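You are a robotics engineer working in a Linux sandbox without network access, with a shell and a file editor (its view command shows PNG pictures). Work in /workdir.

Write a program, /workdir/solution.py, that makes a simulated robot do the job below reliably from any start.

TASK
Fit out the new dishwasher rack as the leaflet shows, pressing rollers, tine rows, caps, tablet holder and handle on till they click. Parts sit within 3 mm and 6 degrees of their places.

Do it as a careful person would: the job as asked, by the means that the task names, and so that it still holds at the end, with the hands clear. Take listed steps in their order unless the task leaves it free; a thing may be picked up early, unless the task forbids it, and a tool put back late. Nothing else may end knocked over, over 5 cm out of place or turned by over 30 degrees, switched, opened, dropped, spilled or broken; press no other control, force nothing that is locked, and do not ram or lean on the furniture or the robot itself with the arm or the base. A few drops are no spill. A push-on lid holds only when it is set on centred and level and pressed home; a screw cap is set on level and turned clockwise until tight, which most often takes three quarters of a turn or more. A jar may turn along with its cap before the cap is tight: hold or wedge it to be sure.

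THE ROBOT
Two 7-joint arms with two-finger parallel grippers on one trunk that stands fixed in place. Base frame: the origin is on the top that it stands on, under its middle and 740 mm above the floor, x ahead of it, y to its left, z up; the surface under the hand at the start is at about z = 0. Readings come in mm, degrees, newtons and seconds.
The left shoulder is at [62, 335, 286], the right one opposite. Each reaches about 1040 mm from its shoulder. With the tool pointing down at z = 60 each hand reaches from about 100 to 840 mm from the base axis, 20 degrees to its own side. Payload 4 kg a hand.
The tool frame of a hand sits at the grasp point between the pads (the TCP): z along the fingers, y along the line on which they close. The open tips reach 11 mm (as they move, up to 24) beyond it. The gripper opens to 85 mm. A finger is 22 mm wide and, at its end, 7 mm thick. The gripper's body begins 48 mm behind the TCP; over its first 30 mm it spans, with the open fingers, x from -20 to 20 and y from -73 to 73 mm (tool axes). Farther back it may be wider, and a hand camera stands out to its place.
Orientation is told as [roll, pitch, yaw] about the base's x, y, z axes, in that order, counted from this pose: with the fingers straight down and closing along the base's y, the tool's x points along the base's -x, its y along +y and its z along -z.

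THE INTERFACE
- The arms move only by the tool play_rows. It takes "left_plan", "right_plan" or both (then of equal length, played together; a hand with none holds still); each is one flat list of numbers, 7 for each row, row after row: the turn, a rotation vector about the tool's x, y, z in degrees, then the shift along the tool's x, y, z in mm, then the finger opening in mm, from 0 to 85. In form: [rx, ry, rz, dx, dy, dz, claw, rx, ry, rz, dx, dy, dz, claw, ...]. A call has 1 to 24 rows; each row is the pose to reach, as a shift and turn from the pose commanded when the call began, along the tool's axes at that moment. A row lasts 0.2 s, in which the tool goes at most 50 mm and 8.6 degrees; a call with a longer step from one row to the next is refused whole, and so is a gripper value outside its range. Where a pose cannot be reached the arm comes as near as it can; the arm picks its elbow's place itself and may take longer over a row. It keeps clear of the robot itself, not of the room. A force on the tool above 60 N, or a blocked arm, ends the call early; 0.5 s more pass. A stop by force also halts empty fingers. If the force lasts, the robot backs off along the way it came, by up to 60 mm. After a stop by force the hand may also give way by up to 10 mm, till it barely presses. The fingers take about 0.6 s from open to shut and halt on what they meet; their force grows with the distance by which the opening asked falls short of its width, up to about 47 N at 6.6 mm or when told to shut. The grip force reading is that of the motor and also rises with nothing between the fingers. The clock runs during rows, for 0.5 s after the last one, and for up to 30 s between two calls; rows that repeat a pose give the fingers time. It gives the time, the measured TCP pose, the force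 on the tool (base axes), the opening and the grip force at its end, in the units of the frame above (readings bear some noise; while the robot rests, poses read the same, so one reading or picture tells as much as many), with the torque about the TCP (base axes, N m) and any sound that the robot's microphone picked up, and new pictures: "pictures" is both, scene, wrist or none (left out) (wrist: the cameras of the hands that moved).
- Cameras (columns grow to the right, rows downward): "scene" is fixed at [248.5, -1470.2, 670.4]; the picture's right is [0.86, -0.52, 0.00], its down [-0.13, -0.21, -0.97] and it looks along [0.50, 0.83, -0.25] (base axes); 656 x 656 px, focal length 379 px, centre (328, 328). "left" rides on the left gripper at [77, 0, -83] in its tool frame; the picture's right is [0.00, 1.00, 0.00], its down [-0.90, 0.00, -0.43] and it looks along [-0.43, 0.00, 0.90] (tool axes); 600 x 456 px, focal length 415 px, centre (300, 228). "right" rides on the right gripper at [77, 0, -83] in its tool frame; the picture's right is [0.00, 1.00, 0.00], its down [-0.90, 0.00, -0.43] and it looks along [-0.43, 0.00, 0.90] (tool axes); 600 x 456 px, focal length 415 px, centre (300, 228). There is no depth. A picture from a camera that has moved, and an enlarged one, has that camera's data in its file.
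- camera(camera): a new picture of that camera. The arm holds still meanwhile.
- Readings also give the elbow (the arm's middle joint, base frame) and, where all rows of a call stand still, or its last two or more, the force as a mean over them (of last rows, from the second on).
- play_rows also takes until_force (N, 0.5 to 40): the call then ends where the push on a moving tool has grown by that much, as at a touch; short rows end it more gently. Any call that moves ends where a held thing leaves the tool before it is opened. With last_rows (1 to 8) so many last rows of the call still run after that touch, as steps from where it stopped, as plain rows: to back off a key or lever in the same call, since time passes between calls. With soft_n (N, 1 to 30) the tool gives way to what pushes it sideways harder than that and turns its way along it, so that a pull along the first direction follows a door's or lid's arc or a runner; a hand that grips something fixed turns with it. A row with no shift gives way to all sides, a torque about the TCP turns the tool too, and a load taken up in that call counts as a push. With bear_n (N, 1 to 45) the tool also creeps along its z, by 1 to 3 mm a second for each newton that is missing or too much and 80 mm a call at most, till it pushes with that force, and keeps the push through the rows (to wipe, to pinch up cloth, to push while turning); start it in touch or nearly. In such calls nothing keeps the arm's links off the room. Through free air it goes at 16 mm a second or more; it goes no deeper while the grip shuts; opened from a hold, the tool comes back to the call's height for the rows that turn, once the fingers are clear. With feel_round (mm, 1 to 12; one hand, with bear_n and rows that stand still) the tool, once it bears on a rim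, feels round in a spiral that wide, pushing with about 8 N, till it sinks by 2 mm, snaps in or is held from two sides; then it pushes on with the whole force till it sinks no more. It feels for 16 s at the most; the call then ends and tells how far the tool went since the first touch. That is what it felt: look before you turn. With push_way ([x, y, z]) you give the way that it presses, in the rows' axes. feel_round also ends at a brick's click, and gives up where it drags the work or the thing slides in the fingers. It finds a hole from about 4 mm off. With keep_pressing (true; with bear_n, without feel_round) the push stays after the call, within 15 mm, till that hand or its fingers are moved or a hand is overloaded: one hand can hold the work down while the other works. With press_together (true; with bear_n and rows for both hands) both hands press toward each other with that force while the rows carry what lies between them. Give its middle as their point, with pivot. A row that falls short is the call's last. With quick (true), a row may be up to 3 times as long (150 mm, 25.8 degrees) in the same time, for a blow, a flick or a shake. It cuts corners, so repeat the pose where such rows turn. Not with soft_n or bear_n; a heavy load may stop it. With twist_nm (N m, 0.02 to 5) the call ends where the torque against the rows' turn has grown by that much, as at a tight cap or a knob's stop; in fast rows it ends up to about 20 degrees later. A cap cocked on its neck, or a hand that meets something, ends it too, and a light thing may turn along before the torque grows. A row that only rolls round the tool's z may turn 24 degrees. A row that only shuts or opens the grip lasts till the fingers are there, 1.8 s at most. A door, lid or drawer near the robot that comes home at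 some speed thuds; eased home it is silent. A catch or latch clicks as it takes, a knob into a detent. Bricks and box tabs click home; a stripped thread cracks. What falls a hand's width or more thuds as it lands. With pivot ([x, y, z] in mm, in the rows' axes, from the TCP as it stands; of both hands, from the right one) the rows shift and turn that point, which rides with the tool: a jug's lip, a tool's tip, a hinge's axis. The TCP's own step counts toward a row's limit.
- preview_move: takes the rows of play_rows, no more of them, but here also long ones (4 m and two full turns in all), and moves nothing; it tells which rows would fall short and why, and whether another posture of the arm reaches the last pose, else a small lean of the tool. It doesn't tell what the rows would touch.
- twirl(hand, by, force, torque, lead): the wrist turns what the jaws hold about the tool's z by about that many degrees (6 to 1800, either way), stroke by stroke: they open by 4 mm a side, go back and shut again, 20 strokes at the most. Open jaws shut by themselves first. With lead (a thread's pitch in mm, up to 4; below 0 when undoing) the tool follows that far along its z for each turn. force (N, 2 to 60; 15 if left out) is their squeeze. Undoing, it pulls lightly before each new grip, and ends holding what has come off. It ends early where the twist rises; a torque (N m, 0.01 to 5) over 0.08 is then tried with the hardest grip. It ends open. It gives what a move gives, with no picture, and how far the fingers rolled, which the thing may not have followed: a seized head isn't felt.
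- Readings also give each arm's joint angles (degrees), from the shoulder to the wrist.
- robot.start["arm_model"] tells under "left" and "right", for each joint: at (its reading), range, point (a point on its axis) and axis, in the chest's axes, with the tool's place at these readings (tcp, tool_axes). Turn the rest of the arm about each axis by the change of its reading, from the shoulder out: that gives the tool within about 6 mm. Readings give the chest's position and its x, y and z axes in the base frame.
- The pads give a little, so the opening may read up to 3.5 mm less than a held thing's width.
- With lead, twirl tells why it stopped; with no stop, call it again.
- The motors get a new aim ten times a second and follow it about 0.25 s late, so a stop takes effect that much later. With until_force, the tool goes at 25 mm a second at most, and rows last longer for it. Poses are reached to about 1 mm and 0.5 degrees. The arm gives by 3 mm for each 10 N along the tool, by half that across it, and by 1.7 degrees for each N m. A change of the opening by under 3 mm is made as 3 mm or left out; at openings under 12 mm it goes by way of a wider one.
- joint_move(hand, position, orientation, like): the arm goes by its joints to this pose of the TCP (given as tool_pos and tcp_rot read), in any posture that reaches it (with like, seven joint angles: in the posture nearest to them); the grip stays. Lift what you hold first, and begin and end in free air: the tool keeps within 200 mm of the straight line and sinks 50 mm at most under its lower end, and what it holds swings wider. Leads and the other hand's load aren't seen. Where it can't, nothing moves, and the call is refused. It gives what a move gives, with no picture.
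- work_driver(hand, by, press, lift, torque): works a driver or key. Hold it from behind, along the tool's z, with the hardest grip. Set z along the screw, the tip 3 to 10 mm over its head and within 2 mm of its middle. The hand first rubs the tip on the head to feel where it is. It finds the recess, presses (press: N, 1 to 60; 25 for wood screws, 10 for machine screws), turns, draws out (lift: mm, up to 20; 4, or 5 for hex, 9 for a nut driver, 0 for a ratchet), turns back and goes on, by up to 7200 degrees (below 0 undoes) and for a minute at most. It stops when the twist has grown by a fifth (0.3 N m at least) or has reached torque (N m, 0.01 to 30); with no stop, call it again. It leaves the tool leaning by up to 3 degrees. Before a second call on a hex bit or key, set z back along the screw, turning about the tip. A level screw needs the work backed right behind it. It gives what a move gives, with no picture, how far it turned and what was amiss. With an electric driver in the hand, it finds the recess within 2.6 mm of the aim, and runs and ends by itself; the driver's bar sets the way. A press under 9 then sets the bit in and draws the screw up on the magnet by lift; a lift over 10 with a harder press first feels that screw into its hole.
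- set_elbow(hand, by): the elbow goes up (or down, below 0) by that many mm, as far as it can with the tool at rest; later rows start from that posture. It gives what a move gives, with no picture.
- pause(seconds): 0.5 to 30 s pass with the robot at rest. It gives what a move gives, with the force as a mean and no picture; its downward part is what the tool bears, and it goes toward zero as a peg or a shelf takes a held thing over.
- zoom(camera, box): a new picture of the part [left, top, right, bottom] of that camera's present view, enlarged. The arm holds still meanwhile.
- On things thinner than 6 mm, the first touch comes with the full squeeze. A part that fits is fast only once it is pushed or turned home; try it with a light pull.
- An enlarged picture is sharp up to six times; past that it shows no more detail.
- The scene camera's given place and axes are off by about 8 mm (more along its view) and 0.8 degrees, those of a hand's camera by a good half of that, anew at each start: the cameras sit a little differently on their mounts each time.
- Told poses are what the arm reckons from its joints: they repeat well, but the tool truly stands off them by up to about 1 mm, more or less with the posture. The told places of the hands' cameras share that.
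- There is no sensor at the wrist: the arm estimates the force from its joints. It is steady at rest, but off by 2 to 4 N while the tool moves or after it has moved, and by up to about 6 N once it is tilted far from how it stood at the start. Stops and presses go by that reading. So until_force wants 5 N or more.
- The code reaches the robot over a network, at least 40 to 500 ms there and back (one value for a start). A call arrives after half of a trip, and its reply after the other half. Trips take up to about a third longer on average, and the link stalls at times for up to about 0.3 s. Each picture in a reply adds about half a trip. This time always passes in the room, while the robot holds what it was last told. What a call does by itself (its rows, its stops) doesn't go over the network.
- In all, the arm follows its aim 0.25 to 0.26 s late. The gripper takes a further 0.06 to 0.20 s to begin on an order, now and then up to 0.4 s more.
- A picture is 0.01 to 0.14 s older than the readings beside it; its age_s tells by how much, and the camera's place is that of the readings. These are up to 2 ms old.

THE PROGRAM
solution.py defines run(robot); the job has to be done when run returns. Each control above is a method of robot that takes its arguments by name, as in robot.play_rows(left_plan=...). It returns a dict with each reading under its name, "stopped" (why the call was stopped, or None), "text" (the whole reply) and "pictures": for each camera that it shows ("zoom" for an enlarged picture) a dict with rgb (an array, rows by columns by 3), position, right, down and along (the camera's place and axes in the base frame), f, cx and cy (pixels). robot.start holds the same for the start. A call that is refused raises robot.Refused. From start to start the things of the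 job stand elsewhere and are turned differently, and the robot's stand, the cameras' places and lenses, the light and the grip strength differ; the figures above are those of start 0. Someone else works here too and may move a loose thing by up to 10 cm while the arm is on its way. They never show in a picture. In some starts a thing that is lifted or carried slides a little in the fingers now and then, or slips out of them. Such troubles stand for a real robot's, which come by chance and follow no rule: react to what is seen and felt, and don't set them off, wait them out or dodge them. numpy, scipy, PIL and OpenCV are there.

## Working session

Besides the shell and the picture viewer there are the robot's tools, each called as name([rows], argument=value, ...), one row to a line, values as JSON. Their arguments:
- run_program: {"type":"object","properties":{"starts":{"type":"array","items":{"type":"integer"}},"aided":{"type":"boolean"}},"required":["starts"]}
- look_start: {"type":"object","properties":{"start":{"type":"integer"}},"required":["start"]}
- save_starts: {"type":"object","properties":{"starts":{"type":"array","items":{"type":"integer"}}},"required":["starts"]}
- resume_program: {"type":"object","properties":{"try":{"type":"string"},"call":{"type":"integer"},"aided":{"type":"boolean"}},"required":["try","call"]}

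Start 0 reads:
t: 0.0
left_tool_pos: [409.5, 474.5, 350.1]
left_tcp_rot: [0.0, 0.0, 0.0]
left_wrist_force: [0.0, 0.0, 0.0]
left_torque: [0.0, 0.0, 0.0]
left_finger_gap: 85.2
left_grip_force: 0.0
left_joint angles: [25.2, 12.8, 60.6, 90.0, -11.2, 83.7, -144.0]
left_elbow: [153.0, 295.9, 695.0]
right_tool_pos: [375.5, 31.8, 351.1]
right_tcp_rot: [0.0, -0.1, 0.0]
right_wrist_force: [0.0, 0.0, 0.0]
right_torque: [0.0, 0.0, 0.0]
right_finger_gap: 85.2
right_grip_force: 0.0
right_joint angles: [49.0, 23.1, 0.5, 69.1, -0.2, 87.7, 131.4]
right_elbow: [171.9, -209.0, 673.0]
chest position: [0.1, -0.0, 285.7]
chest axes: [[1.0, 0.0004, 0.0], [-0.0004, 1.0, 0.0], [0.0, 0.0, 1.0]]
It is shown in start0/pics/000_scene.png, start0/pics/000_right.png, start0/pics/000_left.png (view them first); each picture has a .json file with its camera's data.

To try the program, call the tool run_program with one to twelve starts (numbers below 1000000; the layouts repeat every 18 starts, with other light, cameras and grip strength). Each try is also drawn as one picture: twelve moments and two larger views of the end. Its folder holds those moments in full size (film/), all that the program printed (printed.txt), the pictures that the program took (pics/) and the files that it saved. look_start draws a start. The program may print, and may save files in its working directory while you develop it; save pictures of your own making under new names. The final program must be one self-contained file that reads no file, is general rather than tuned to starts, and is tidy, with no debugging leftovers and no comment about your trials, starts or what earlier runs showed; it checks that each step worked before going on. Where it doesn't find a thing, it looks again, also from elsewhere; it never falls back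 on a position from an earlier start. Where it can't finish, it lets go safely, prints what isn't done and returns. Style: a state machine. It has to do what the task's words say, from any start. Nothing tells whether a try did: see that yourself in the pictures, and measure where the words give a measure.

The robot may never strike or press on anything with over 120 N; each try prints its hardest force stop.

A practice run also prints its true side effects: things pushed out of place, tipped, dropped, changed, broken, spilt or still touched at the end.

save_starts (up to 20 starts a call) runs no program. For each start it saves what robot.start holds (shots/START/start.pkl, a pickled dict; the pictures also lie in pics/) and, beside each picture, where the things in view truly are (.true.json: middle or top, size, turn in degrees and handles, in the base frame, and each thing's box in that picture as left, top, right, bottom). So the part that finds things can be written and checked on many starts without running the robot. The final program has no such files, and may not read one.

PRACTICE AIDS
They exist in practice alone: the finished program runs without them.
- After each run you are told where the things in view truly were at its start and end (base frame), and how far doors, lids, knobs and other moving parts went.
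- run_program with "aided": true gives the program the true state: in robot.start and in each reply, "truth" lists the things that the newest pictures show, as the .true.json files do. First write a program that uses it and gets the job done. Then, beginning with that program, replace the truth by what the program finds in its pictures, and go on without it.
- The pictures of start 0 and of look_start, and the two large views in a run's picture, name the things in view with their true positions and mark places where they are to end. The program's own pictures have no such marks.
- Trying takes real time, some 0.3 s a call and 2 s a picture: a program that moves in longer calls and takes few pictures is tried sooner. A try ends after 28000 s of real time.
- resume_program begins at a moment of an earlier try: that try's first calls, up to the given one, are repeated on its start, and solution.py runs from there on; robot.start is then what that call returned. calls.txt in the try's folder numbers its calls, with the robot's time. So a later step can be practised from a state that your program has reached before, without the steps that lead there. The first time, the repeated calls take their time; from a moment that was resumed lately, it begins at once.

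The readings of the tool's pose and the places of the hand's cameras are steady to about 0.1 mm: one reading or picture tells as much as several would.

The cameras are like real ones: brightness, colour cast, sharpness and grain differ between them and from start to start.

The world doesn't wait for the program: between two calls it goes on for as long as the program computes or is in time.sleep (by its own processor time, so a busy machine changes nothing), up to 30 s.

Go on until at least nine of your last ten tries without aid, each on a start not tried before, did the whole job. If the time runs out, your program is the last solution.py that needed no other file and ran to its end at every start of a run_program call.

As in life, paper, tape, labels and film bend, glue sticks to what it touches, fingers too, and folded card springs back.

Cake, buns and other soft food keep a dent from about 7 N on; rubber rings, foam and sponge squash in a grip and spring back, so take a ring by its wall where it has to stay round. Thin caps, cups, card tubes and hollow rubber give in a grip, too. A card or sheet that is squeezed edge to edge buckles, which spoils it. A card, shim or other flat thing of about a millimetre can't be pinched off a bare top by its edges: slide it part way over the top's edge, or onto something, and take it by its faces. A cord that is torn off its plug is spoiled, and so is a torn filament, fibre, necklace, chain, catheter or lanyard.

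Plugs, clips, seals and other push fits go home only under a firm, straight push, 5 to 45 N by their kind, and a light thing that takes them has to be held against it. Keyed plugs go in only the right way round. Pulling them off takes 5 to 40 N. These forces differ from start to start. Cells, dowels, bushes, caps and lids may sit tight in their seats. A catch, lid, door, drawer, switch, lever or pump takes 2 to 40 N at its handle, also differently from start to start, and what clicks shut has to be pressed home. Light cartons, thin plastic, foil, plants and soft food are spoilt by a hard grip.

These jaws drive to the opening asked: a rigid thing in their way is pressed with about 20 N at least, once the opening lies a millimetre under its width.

```bash
cd /workdir; ls -laR . | head -50; cat start0/pics/*.json; nproc; free -g; python3 -V
```

```text
.:
total 16
drwxr-xr-x  4 agent agent 4096 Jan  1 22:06 .
drwxr-xr-x 22 root  root  4096 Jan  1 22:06 ..
drwxr-xr-x  2 agent agent 4096 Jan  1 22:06 pics
drwxr-xr-x  3 agent agent 4096 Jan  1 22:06 start0

./pics:
total 8
drwxr-xr-x 2 agent agent 4096 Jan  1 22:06 .
drwxr-xr-x 4 agent agent 4096 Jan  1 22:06 ..

./start0:
total 12
drwxr-xr-x 3 agent agent 4096 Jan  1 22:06 .
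drwxr-xr-x 4 agent agent 4096 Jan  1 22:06 ..
drwxr-xr-x 2 agent agent 4096 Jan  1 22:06 pics

./start0/pics:
total 1516
drwxr-xr-x 2 agent agent   4096 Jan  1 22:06 .
drwxr-xr-x 3 agent agent   4096 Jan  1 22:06 ..
-rw-r--r-- 1 agent agent    193 Jan  1  1970 000_left.json
-rw-r--r-- 1 agent agent 433327 Jan  1  1970 000_left.png
-rw-r--r-- 1 agent agent    192 Jan  1  1970 000_right.json
-rw-r--r-- 1 agent agent 463117 Jan  1  1970 000_right.png
-rw-r--r-- 1 agent agent    197 Jan  1  1970 000_scene.json
-rw-r--r-- 1 agent agent 627901 Jan  1  1970 000_scene.png
{"position": [331.7, 474.1, 432.9], "right": [0.0013, 1.0, 0.0005], "down": [0.9025, -0.0014, 0.4307], "along": [0.4307, -0.0002, -0.9025], "f": 415.2, "cx": 300.0, "cy": 228.0, "age_s": 0.038}{"position": [298.6, 32.5, 434.3], "right": [0.0015, 1.0, 0.0005], "down": [0.9024, -0.0015, 0.4309], "along": [0.4309, -0.0003, -0.9024], "f": 415.2, "cx": 300.0, "cy": 228.0, "age_s": 0.018}{"position": [248.5, -1470.2, 670.4], "right": [0.8562, -0.5166, 0.0], "down": [-0.1291, -0.2139, -0.9683], "along": [0.5002, 0.8291, -0.2499], "f": 378.6, "cx": 328.0, "cy": 328.0, "age_s": 0.035}2
               total        used        free      shared  buff/cache   available
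Mem:               3           0           3           0           0           3
Swap:              0           0           0
Python 3.13.15
```

View /workdir/start0/pics/000_scene.png

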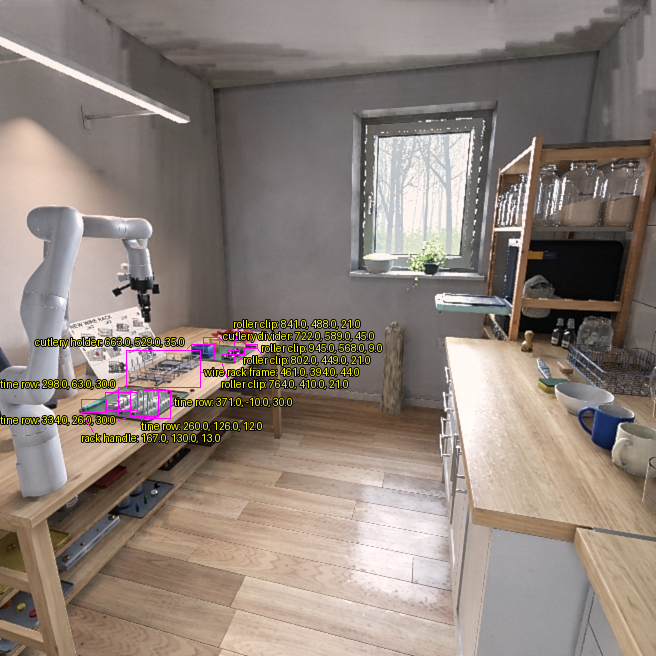

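View /workdir/start0/pics/000_right.png

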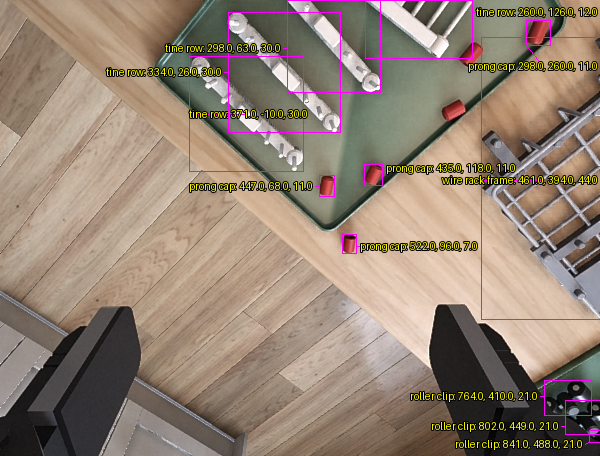

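View /workdir/start0/pics/000_left.png

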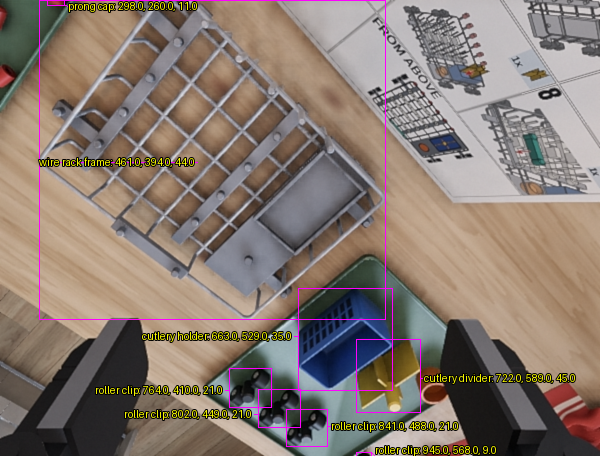

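save_starts(starts=[0,1,2,3,4,5,6,7,8,9,10,11,12,13,14,15,16,17])

```text
shots/0: start.pkl, pics/000_scene.true.json, pics/000_right.true.json, pics/000_left.true.json
shots/1: start.pkl, pics/000_scene.true.json, pics/000_right.true.json, pics/000_left.true.json
shots/2: start.pkl, pics/000_scene.true.json, pics/000_right.true.json, pics/000_left.true.json
shots/3: start.pkl, pics/000_scene.true.json, pics/000_right.true.json, pics/000_left.true.json
shots/4: start.pkl, pics/000_scene.true.json, pics/000_right.true.json, pics/000_left.true.json
shots/5: start.pkl, pics/000_scene.true.json, pics/000_right.true.json, pics/000_left.true.json
shots/6: start.pkl, pics/000_scene.true.json, pics/000_right.true.json, pics/000_left.true.json
shots/7: start.pkl, pics/000_scene.true.json, pics/000_right.true.json, pics/000_left.true.json
shots/8: start.pkl, pics/000_scene.true.json, pics/000_right.true.json, pics/000_left.true.json
shots/9: start.pkl, pics/000_scene.true.json, pics/000_right.true.json, pics/000_left.true.json
shots/10: start.pkl, pics/000_scene.true.json, pics/000_right.true.json, pics/000_left.true.json
shots/11: start.pkl, pics/000_scene.true.json, pics/000_right.true.json, pics/000_left.true.json
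shots/12: start.pkl, pics/000_scene.true.json, pics/000_right.true.json, pics/000_left.true.json
shots/13: start.pkl, pics/000_scene.true.json, pics/000_right.true.json, pics/000_left.true.json
shots/14: start.pkl, pics/000_scene.true.json, pics/000_right.true.json, pics/000_left.true.json
shots/15: start.pkl, pics/000_scene.true.json, pics/000_right.true.json, pics/000_left.true.json
shots/16: start.pkl, pics/000_scene.true.json, pics/000_right.true.json, pics/000_left.true.json
shots/17: start.pkl, pics/000_scene.true.json, pics/000_right.true.json, pics/000_left.true.json
```

look_start(start=1)

```text
t: 0.0
left_tool_pos: [454.7, 599.6, 270.0]
left_tcp_rot: [0.0, 0.0, 0.0]
left_wrist_force: [0.0, 0.0, 0.0]
left_torque: [0.0, 0.0, 0.0]
left_finger_gap: 85.2
left_grip_force: 0.3
left_joint angles: [-19.4, 25.4, 23.5, 82.2, -10.3, 74.5, -136.4]
left_elbow: [231.0, 395.9, 665.1]
right_tool_pos: [375.7, 2.5, 304.5]
right_tcp_rot: [0.1, 0.0, 0.0]
right_wrist_force: [0.0, 0.0, 0.0]
right_torque: [0.0, 0.0, 0.0]
right_finger_gap: 85.2
right_grip_force: 0.1
right_joint angles: [45.0, 21.0, -1.8, 80.9, 0.6, 78.0, 133.1]
right_elbow: [170.2, -227.0, 679.0]
chest position: [-0.1, 0.0, 285.7]
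chest axes: [[1.0, 0.0, 0.0], [0.0, 1.0, 0.0], [0.0, 0.0, 1.0]]
pictures: runs/002_start1/pics/000_scene.png, runs/002_start1/pics/000_right.png, runs/002_start1/pics/000_left.png
```

```bash
cd /workdir; ls shots/0 shots/0/pics; cat shots/0/pics/*.true.json; python3 -c "
import pickle
d=pickle.load(open('shots/0/start.pkl','rb'))
for k,v in d.items():
    if k=='pictures':
        for c,p in v.items(): print(c,{a:(b if a!='rgb' else b.shape) for a,b in p.items()})
    else: print(k,repr(v))
"; pip list 2>/dev/null
```

```text
shots/0:
pics
start.pkl

shots/0/pics:
000_left.json
000_left.png
000_left.true.json
000_right.json
000_right.png
000_right.true.json
000_scene.json
000_scene.png
000_scene.true.json
{"time_s": 0.0, "things": [{"name": "wire rack frame", "centre": [461.0, 394.0, 44.0], "size": [320.0, 220.0, 88.0], "yaw": 46.0, "tilt": 0, "foot_top_z": [0.0, 88.0], "box": [39, 0, 385, 319]}, {"name": "cutlery holder", "centre": [663.0, 529.0, 35.0], "size": [56.0, 100.0, 62.0], "yaw": 45.0, "tilt": 0, "foot_top_z": [4.0, 66.0], "box": [298, 288, 392, 390]}, {"name": "cutlery divider", "centre": [722.0, 589.0, 45.0], "size": [47.0, 91.0, 82.0], "yaw": 45.0, "tilt": 0, "foot_top_z": [4.0, 86.0], "box": [356, 339, 420, 412]}, {"name": "tine row", "centre": [371.0, -10.0, 30.0], "size": [141.0, 17.0, 52.0], "yaw": 45.0, "tilt": 0, "foot_top_z": [4.0, 56.0]}, {"name": "tine row", "centre": [334.0, 26.0, 30.0], "size": [141.0, 17.0, 52.0], "yaw": 45.0, "tilt": 0, "foot_top_z": [4.0, 56.0]}, {"name": "tine row", "centre": [298.0, 63.0, 30.0], "size": [141.0, 17.0, 52.0], "yaw": 45.0, "tilt": 0, "foot_top_z": [4.0, 56.0]}, {"name": "tine row", "centre": [260.0, 126.0, 12.0], "size": [141.0, 17.0, 52.0], "yaw": -124.0, "tilt": 90, "foot_top_z": [4.0, 21.0]}, {"name": "rack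 handle", "centre": [167.0, 130.0, 13.0], "size": [85.0, 17.0, 22.0], "yaw": -143.0, "tilt": 90, "foot_top_z": [4.0, 21.0]}, {"name": "roller clip", "centre": [764.0, 410.0, 21.0], "size": [17.0, 68.0, 33.0], "yaw": 45.0, "tilt": 0, "foot_top_z": [4.0, 37.0], "box": [229, 368, 271, 407]}, {"name": "roller clip", "centre": [802.0, 449.0, 21.0], "size": [17.0, 68.0, 33.0], "yaw": 45.0, "tilt": 0, "foot_top_z": [4.0, 37.0], "box": [258, 389, 300, 427]}, {"name": "roller clip", "centre": [841.0, 488.0, 21.0], "size": [17.0, 68.0, 33.0], "yaw": 45.0, "tilt": 0, "foot_top_z": [4.0, 37.0], "box": [286, 409, 327, 446]}, {"name": "roller clip", "centre": [945.0, 568.0, 9.0], "size": [17.0, 68.0, 33.0], "yaw": -127.0, "tilt": 90, "foot_top_z": [0.0, 17.0], "box": [356, 452, 371, 456]}, {"name": "prong cap", "centre": [435.0, 118.0, 11.0], "size": [14.0, 14.0, 19.0], "yaw": 173.0, "tilt": 90, "foot_top_z": [4.0, 18.0]}, {"name": "prong cap", "centre": [298.0, 260.0, 11.0], "size": [14.0, 14.0, 19.0], "yaw": -29.0, "tilt": 90, "foot_top_z": [4.0, 18.0], "box": [47, 0, 64, 5]}, {"name": "prong cap", "centre": [447.0, 68.0, 11.0], "size": [14.0, 14.0, 19.0], "yaw": -172.0, "tilt": 90, "foot_top_z": [4.0, 18.0]}, {"name": "prong cap", "centre": [522.0, 96.0, 7.0], "size": [14.0, 14.0, 19.0], "yaw": -4.0, "tilt": 90, "foot_top_z": [0.0, 14.0]}]}{"time_s": 0.0, "things": [{"name": "wire rack frame", "centre": [461.0, 394.0, 44.0], "size": [320.0, 220.0, 88.0], "yaw": 46.0, "tilt": 0, "foot_top_z": [0.0, 88.0], "box": [481, 37, 600, 319]}, {"name": "cutlery holder", "centre": [663.0, 529.0, 35.0], "size": [56.0, 100.0, 62.0], "yaw": 45.0, "tilt": 0, "foot_top_z": [4.0, 66.0]}, {"name": "cutlery divider", "centre": [722.0, 589.0, 45.0], "size": [47.0, 91.0, 82.0], "yaw": 45.0, "tilt": 0, "foot_top_z":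 [4.0, 86.0]}, {"name": "tine row", "centre": [371.0, -10.0, 30.0], "size": [141.0, 17.0, 52.0], "yaw": 45.0, "tilt": 0, "foot_top_z": [4.0, 56.0], "box": [189, 56, 303, 171]}, {"name": "tine row", "centre": [334.0, 26.0, 30.0], "size": [141.0, 17.0, 52.0], "yaw": 45.0, "tilt": 0, "foot_top_z": [4.0, 56.0], "box": [228, 12, 340, 132]}, {"name": "tine row", "centre": [298.0, 63.0, 30.0], "size": [141.0, 17.0, 52.0], "yaw": 45.0, "tilt": 0, "foot_top_z": [4.0, 56.0], "box": [287, 0, 380, 92]}, {"name": "tine row", "centre": [260.0, 126.0, 12.0], "size": [141.0, 17.0, 52.0], "yaw": -124.0, "tilt": 90, "foot_top_z": [4.0, 21.0], "box": [365, 0, 472, 58]}, {"name": "rack handle", "centre": [167.0, 130.0, 13.0], "size": [85.0, 17.0, 22.0], "yaw": -143.0, "tilt": 90, "foot_top_z": [4.0, 21.0]}, {"name": "roller clip", "centre": [764.0, 410.0, 21.0], "size": [17.0, 68.0, 33.0], "yaw": 45.0, "tilt": 0, "foot_top_z": [4.0, 37.0], "box": [544, 380, 591, 415]}, {"name": "roller clip", "centre": [802.0, 449.0, 21.0], "size": [17.0, 68.0, 33.0], "yaw": 45.0, "tilt": 0, "foot_top_z": [4.0, 37.0], "box": [565, 400, 600, 434]}, {"name": "roller clip", "centre": [841.0, 488.0, 21.0], "size": [17.0, 68.0, 33.0], "yaw": 45.0, "tilt": 0, "foot_top_z": [4.0, 37.0], "box": [589, 430, 600, 442]}, {"name": "roller clip", "centre": [945.0, 568.0, 9.0], "size": [17.0, 68.0, 33.0], "yaw": -127.0, "tilt": 90, "foot_top_z": [0.0, 17.0]}, {"name": "prong cap", "centre": [435.0, 118.0, 11.0], "size": [14.0, 14.0, 19.0], "yaw": 173.0, "tilt": 90, "foot_top_z": [4.0, 18.0], "box": [364, 164, 382, 185]}, {"name": "prong cap", "centre": [298.0, 260.0, 11.0], "size": [14.0, 14.0, 19.0], "yaw": -29.0, "tilt": 90, "foot_top_z": [4.0, 18.0], "box": [526, 20, 550, 45]}, {"name": "prong cap", "centre": [447.0, 68.0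, 11.0], "size": [14.0, 14.0, 19.0], "yaw": -172.0, "tilt": 90, "foot_top_z": [4.0, 18.0], "box": [319, 175, 334, 196]}, {"name": "prong cap", "centre": [522.0, 96.0, 7.0], "size": [14.0, 14.0, 19.0], "yaw": -4.0, "tilt": 90, "foot_top_z": [0.0, 14.0], "box": [342, 234, 356, 253]}]}{"time_s": 0.0, "things": [{"name": "wire rack frame", "centre": [461.0, 394.0, 44.0], "size": [320.0, 220.0, 88.0], "yaw": 46.0, "tilt": 0, "foot_top_z": [0.0, 88.0], "box": [126, 350, 200, 387]}, {"name": "cutlery holder", "centre": [663.0, 529.0, 35.0], "size": [56.0, 100.0, 62.0], "yaw": 45.0, "tilt": 0, "foot_top_z": [4.0, 66.0], "box": [191, 344, 214, 359]}, {"name": "cutlery divider", "centre": [722.0, 589.0, 45.0], "size": [47.0, 91.0, 82.0], "yaw": 45.0, "tilt": 0, "foot_top_z": [4.0, 86.0], "box": [203, 337, 219, 353]}, {"name": "tine row", "centre": [371.0, -10.0, 30.0], "size": [141.0, 17.0, 52.0], "yaw": 45.0, "tilt": 0, "foot_top_z": [4.0, 56.0], "box": [143, 390, 170, 418]}, {"name": "tine row", "centre": [334.0, 26.0, 30.0], "size": [141.0, 17.0, 52.0], "yaw": 45.0, "tilt": 0, "foot_top_z": [4.0, 56.0], "box": [130, 389, 158, 416]}, {"name": "tine row", "centre": [298.0, 63.0, 30.0], "size": [141.0, 17.0, 52.0], "yaw": 45.0, "tilt": 0, "foot_top_z": [4.0, 56.0], "box": [118, 387, 147, 415]}, {"name": "tine row", "centre": [260.0, 126.0, 12.0], "size": [141.0, 17.0, 52.0], "yaw": -124.0, "tilt": 90, "foot_top_z": [4.0, 21.0], "box": [105, 392, 137, 410]}, {"name": "rack handle", "centre": [167.0, 130.0, 13.0], "size": [85.0, 17.0, 22.0], "yaw": -143.0, "tilt": 90, "foot_top_z": [4.0, 21.0], "box": [81, 399, 106, 412]}, {"name": "roller clip", "centre": [764.0, 410.0, 21.0], "size": [17.0, 68.0, 33.0], "yaw": 45.0, "tilt": 0, "foot_top_z": [4.0, 37.0], "box": [221, 354, 234, 361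]}, {"name": "roller clip", "centre": [802.0, 449.0, 21.0], "size": [17.0, 68.0, 33.0], "yaw": 45.0, "tilt": 0, "foot_top_z": [4.0, 37.0], "box": [227, 350, 239, 357]}, {"name": "roller clip", "centre": [841.0, 488.0, 21.0], "size": [17.0, 68.0, 33.0], "yaw": 45.0, "tilt": 0, "foot_top_z": [4.0, 37.0], "box": [233, 347, 244, 354]}, {"name": "roller clip", "centre": [945.0, 568.0, 9.0], "size": [17.0, 68.0, 33.0], "yaw": -127.0, "tilt": 90, "foot_top_z": [0.0, 17.0], "box": [245, 344, 257, 348]}, {"name": "prong cap", "centre": [435.0, 118.0, 11.0], "size": [14.0, 14.0, 19.0], "yaw": 173.0, "tilt": 90, "foot_top_z": [4.0, 18.0]}, {"name": "prong cap", "centre": [298.0, 260.0, 11.0], "size": [14.0, 14.0, 19.0], "yaw": -29.0, "tilt": 90, "foot_top_z": [4.0, 18.0]}, {"name": "prong cap", "centre": [447.0, 68.0, 11.0], "size": [14.0, 14.0, 19.0], "yaw": -172.0, "tilt": 90, "foot_top_z": [4.0, 18.0]}, {"name": "prong cap", "centre": [522.0, 96.0, 7.0], "size": [14.0, 14.0, 19.0], "yaw": -4.0, "tilt": 90, "foot_top_z": [0.0, 14.0]}]}stopped None
text 't: 0.0\nleft_tool_pos: [409.5, 474.5, 350.1]\nleft_tcp_rot: [0.0, 0.0, 0.0]\nleft_wrist_force: [0.0, 0.0, 0.0]\nleft_torque: [0.0, 0.0, 0.0]\nleft_finger_gap: 85.2\nleft_grip_force: 0.0\nleft_joint angles: [25.2, 12.8, 60.6, 90.0, -11.2, 83.7, -144.0]\nleft_elbow: [153.0, 295.9, 695.0]\nright_tool_pos: [375.5, 31.8, 351.1]\nright_tcp_rot: [0.0, -0.1, 0.0]\nright_wrist_force: [0.0, 0.0, 0.0]\nright_torque: [0.0, 0.0, 0.0]\nright_finger_gap: 85.2\nright_grip_force: 0.0\nright_joint angles: [49.0, 23.1, 0.5, 69.1, -0.2, 87.7, 131.4]\nright_elbow: [171.9, -209.0, 673.0]\nchest position: [0.1, -0.0, 285.7]\nchest axes: [[1.0, 0.0004, 0.0], [-0.0004, 1.0, 0.0], [0.0, 0.0, 1.0]]'
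t 0.0
left_tool_pos [409.5, 474.5, 350.1]
left_tcp_rot [0.0, 0.0, 0.0]
left_wrist_force [0.0, 0.0, 0.0]
left_torque [0.0, 0.0, 0.0]
left_finger_gap 85.2
left_grip_force 0.0
left_joint angles [25.2, 12.8, 60.6, 90.0, -11.2, 83.7, -144.0]
left_elbow [153.0, 295.9, 695.0]
right_tool_pos [375.5, 31.8, 351.1]
right_tcp_rot [0.0, -0.1, 0.0]
right_wrist_force [0.0, 0.0, 0.0]
right_torque [0.0, 0.0, 0.0]
right_finger_gap 85.2
right_grip_force 0.0
right_joint angles [49.0, 23.1, 0.5, 69.1, -0.2, 87.7, 131.4]
right_elbow [171.9, -209.0, 673.0]
chest position [0.1, -0.0, 285.7]
chest axes [[1.0, 0.0004, 0.0], [-0.0004, 1.0, 0.0], [0.0, 0.0, 1.0]]
scene {'position': array([  248.5, -1470.2,   670.4]), 'right': array([ 0.8562, -0.5166,  0.    ]), 'down': array([-0.1291, -0.2139, -0.9683]), 'along': array([ 0.5002,  0.8291, -0.2499]), 'f': 378.6, 'cx': 328.0, 'cy': 328.0, 'age_s': 0.035, 'rgb': (656, 656, 3)}
right {'position': array([298.6,  32.5, 434.3]), 'right': array([1.5e-03, 1.0e+00, 5.0e-04]), 'down': array([ 0.9024, -0.0015,  0.4309]), 'along': array([ 4.309e-01, -3.000e-04, -9.024e-01]), 'f': 415.2, 'cx': 300.0, 'cy': 228.0, 'age_s': 0.018, 'rgb': (456, 600, 3)}
left {'position': array([331.7, 474.1, 432.9]), 'right': array([1.3e-03, 1.0e+00, 5.0e-04]), 'down': array([ 0.9025, -0.0014,  0.4307]), 'along': array([ 4.307e-01, -2.000e-04, -9.025e-01]), 'f': 415.2, 'cx': 300.0, 'cy': 228.0, 'age_s': 0.038, 'rgb': (456, 600, 3)}
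arm_model {'left': {'at': [25.17, 12.81, 60.57, 90.02, -11.19, 83.68, -143.98], 'range': [[-175.0, 175.0], [-126.0, 126.0], [-175.0, 175.0], [2.0, 145.0], [-175.0, 175.0], [-117.0, 117.0], [-175.0, 175.0]], 'point': [[60.0, 330.0, -128.3], [62.3, 334.9, 0.0], [107.2, 320.8, 205.2], [153.0, 295.8, 409.1], [324.1, 412.5, 385.1], [409.4, 474.3, 373.5], [409.6, 474.2, 206.1]], 'axis': [[0.0, 0.0, -1.0], [0.4253, 0.905, 0.0], [0.2006, -0.0943, 0.9751], [-0.5596, 0.806, 0.1931], [0.8041, 0.5844, -0.1093], [-0.5879, 0.8089, 0.0001], [0.0006, 0.0006, -1.0]], 'slides': [False, False, False, False, False, False, False], 'tcp': [409.7, 474.3, 64.0], 'tool_axes': [[-1.0, 0.0002, -0.0006], [0.0002, 1.0, 0.0006], [0.0006, 0.0006, -1.0]]}, 'right': {'at': [49.04, 23.12, 0.46, 69.08, -0.17, 87.74, 131.37], 'range': [[-175.0, 175.0], [-126.0, 126.0], [-175.0, 175.0], [2.0, 145.0], [-175.0, 175.0], [-117.0, 117.0], [-175.0, 175.0]], 'point': [[60.0, -330.0, -128.3], [64.1, -333.5, 0.0], [123.0, -275.3, 193.5], [172.4, -208.7, 387.0], [305.3, -48.3, 379.0], [375.2, 31.3, 374.9], [375.2, 31.5, 207.5]], 'axis': [[0.0, 0.0, 1.0], [-0.7552, 0.6555, 0.0], [-0.2574, -0.2965, -0.9197], [-0.7503, 0.6611, -0.0031], [-0.6607, -0.7497, 0.0383], [-0.7503, 0.6611, -0.0003], [-0.001, -0.0007, 1.0]], 'slides': [False, False, False, False, False, False, False], 'tcp': [375.3, 31.6, 65.4], 'tool_axes': [[-1.0, 0.0004, -0.001], [0.0004, 1.0, 0.0007], [0.001, 0.0007, -1.0]]}}
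```

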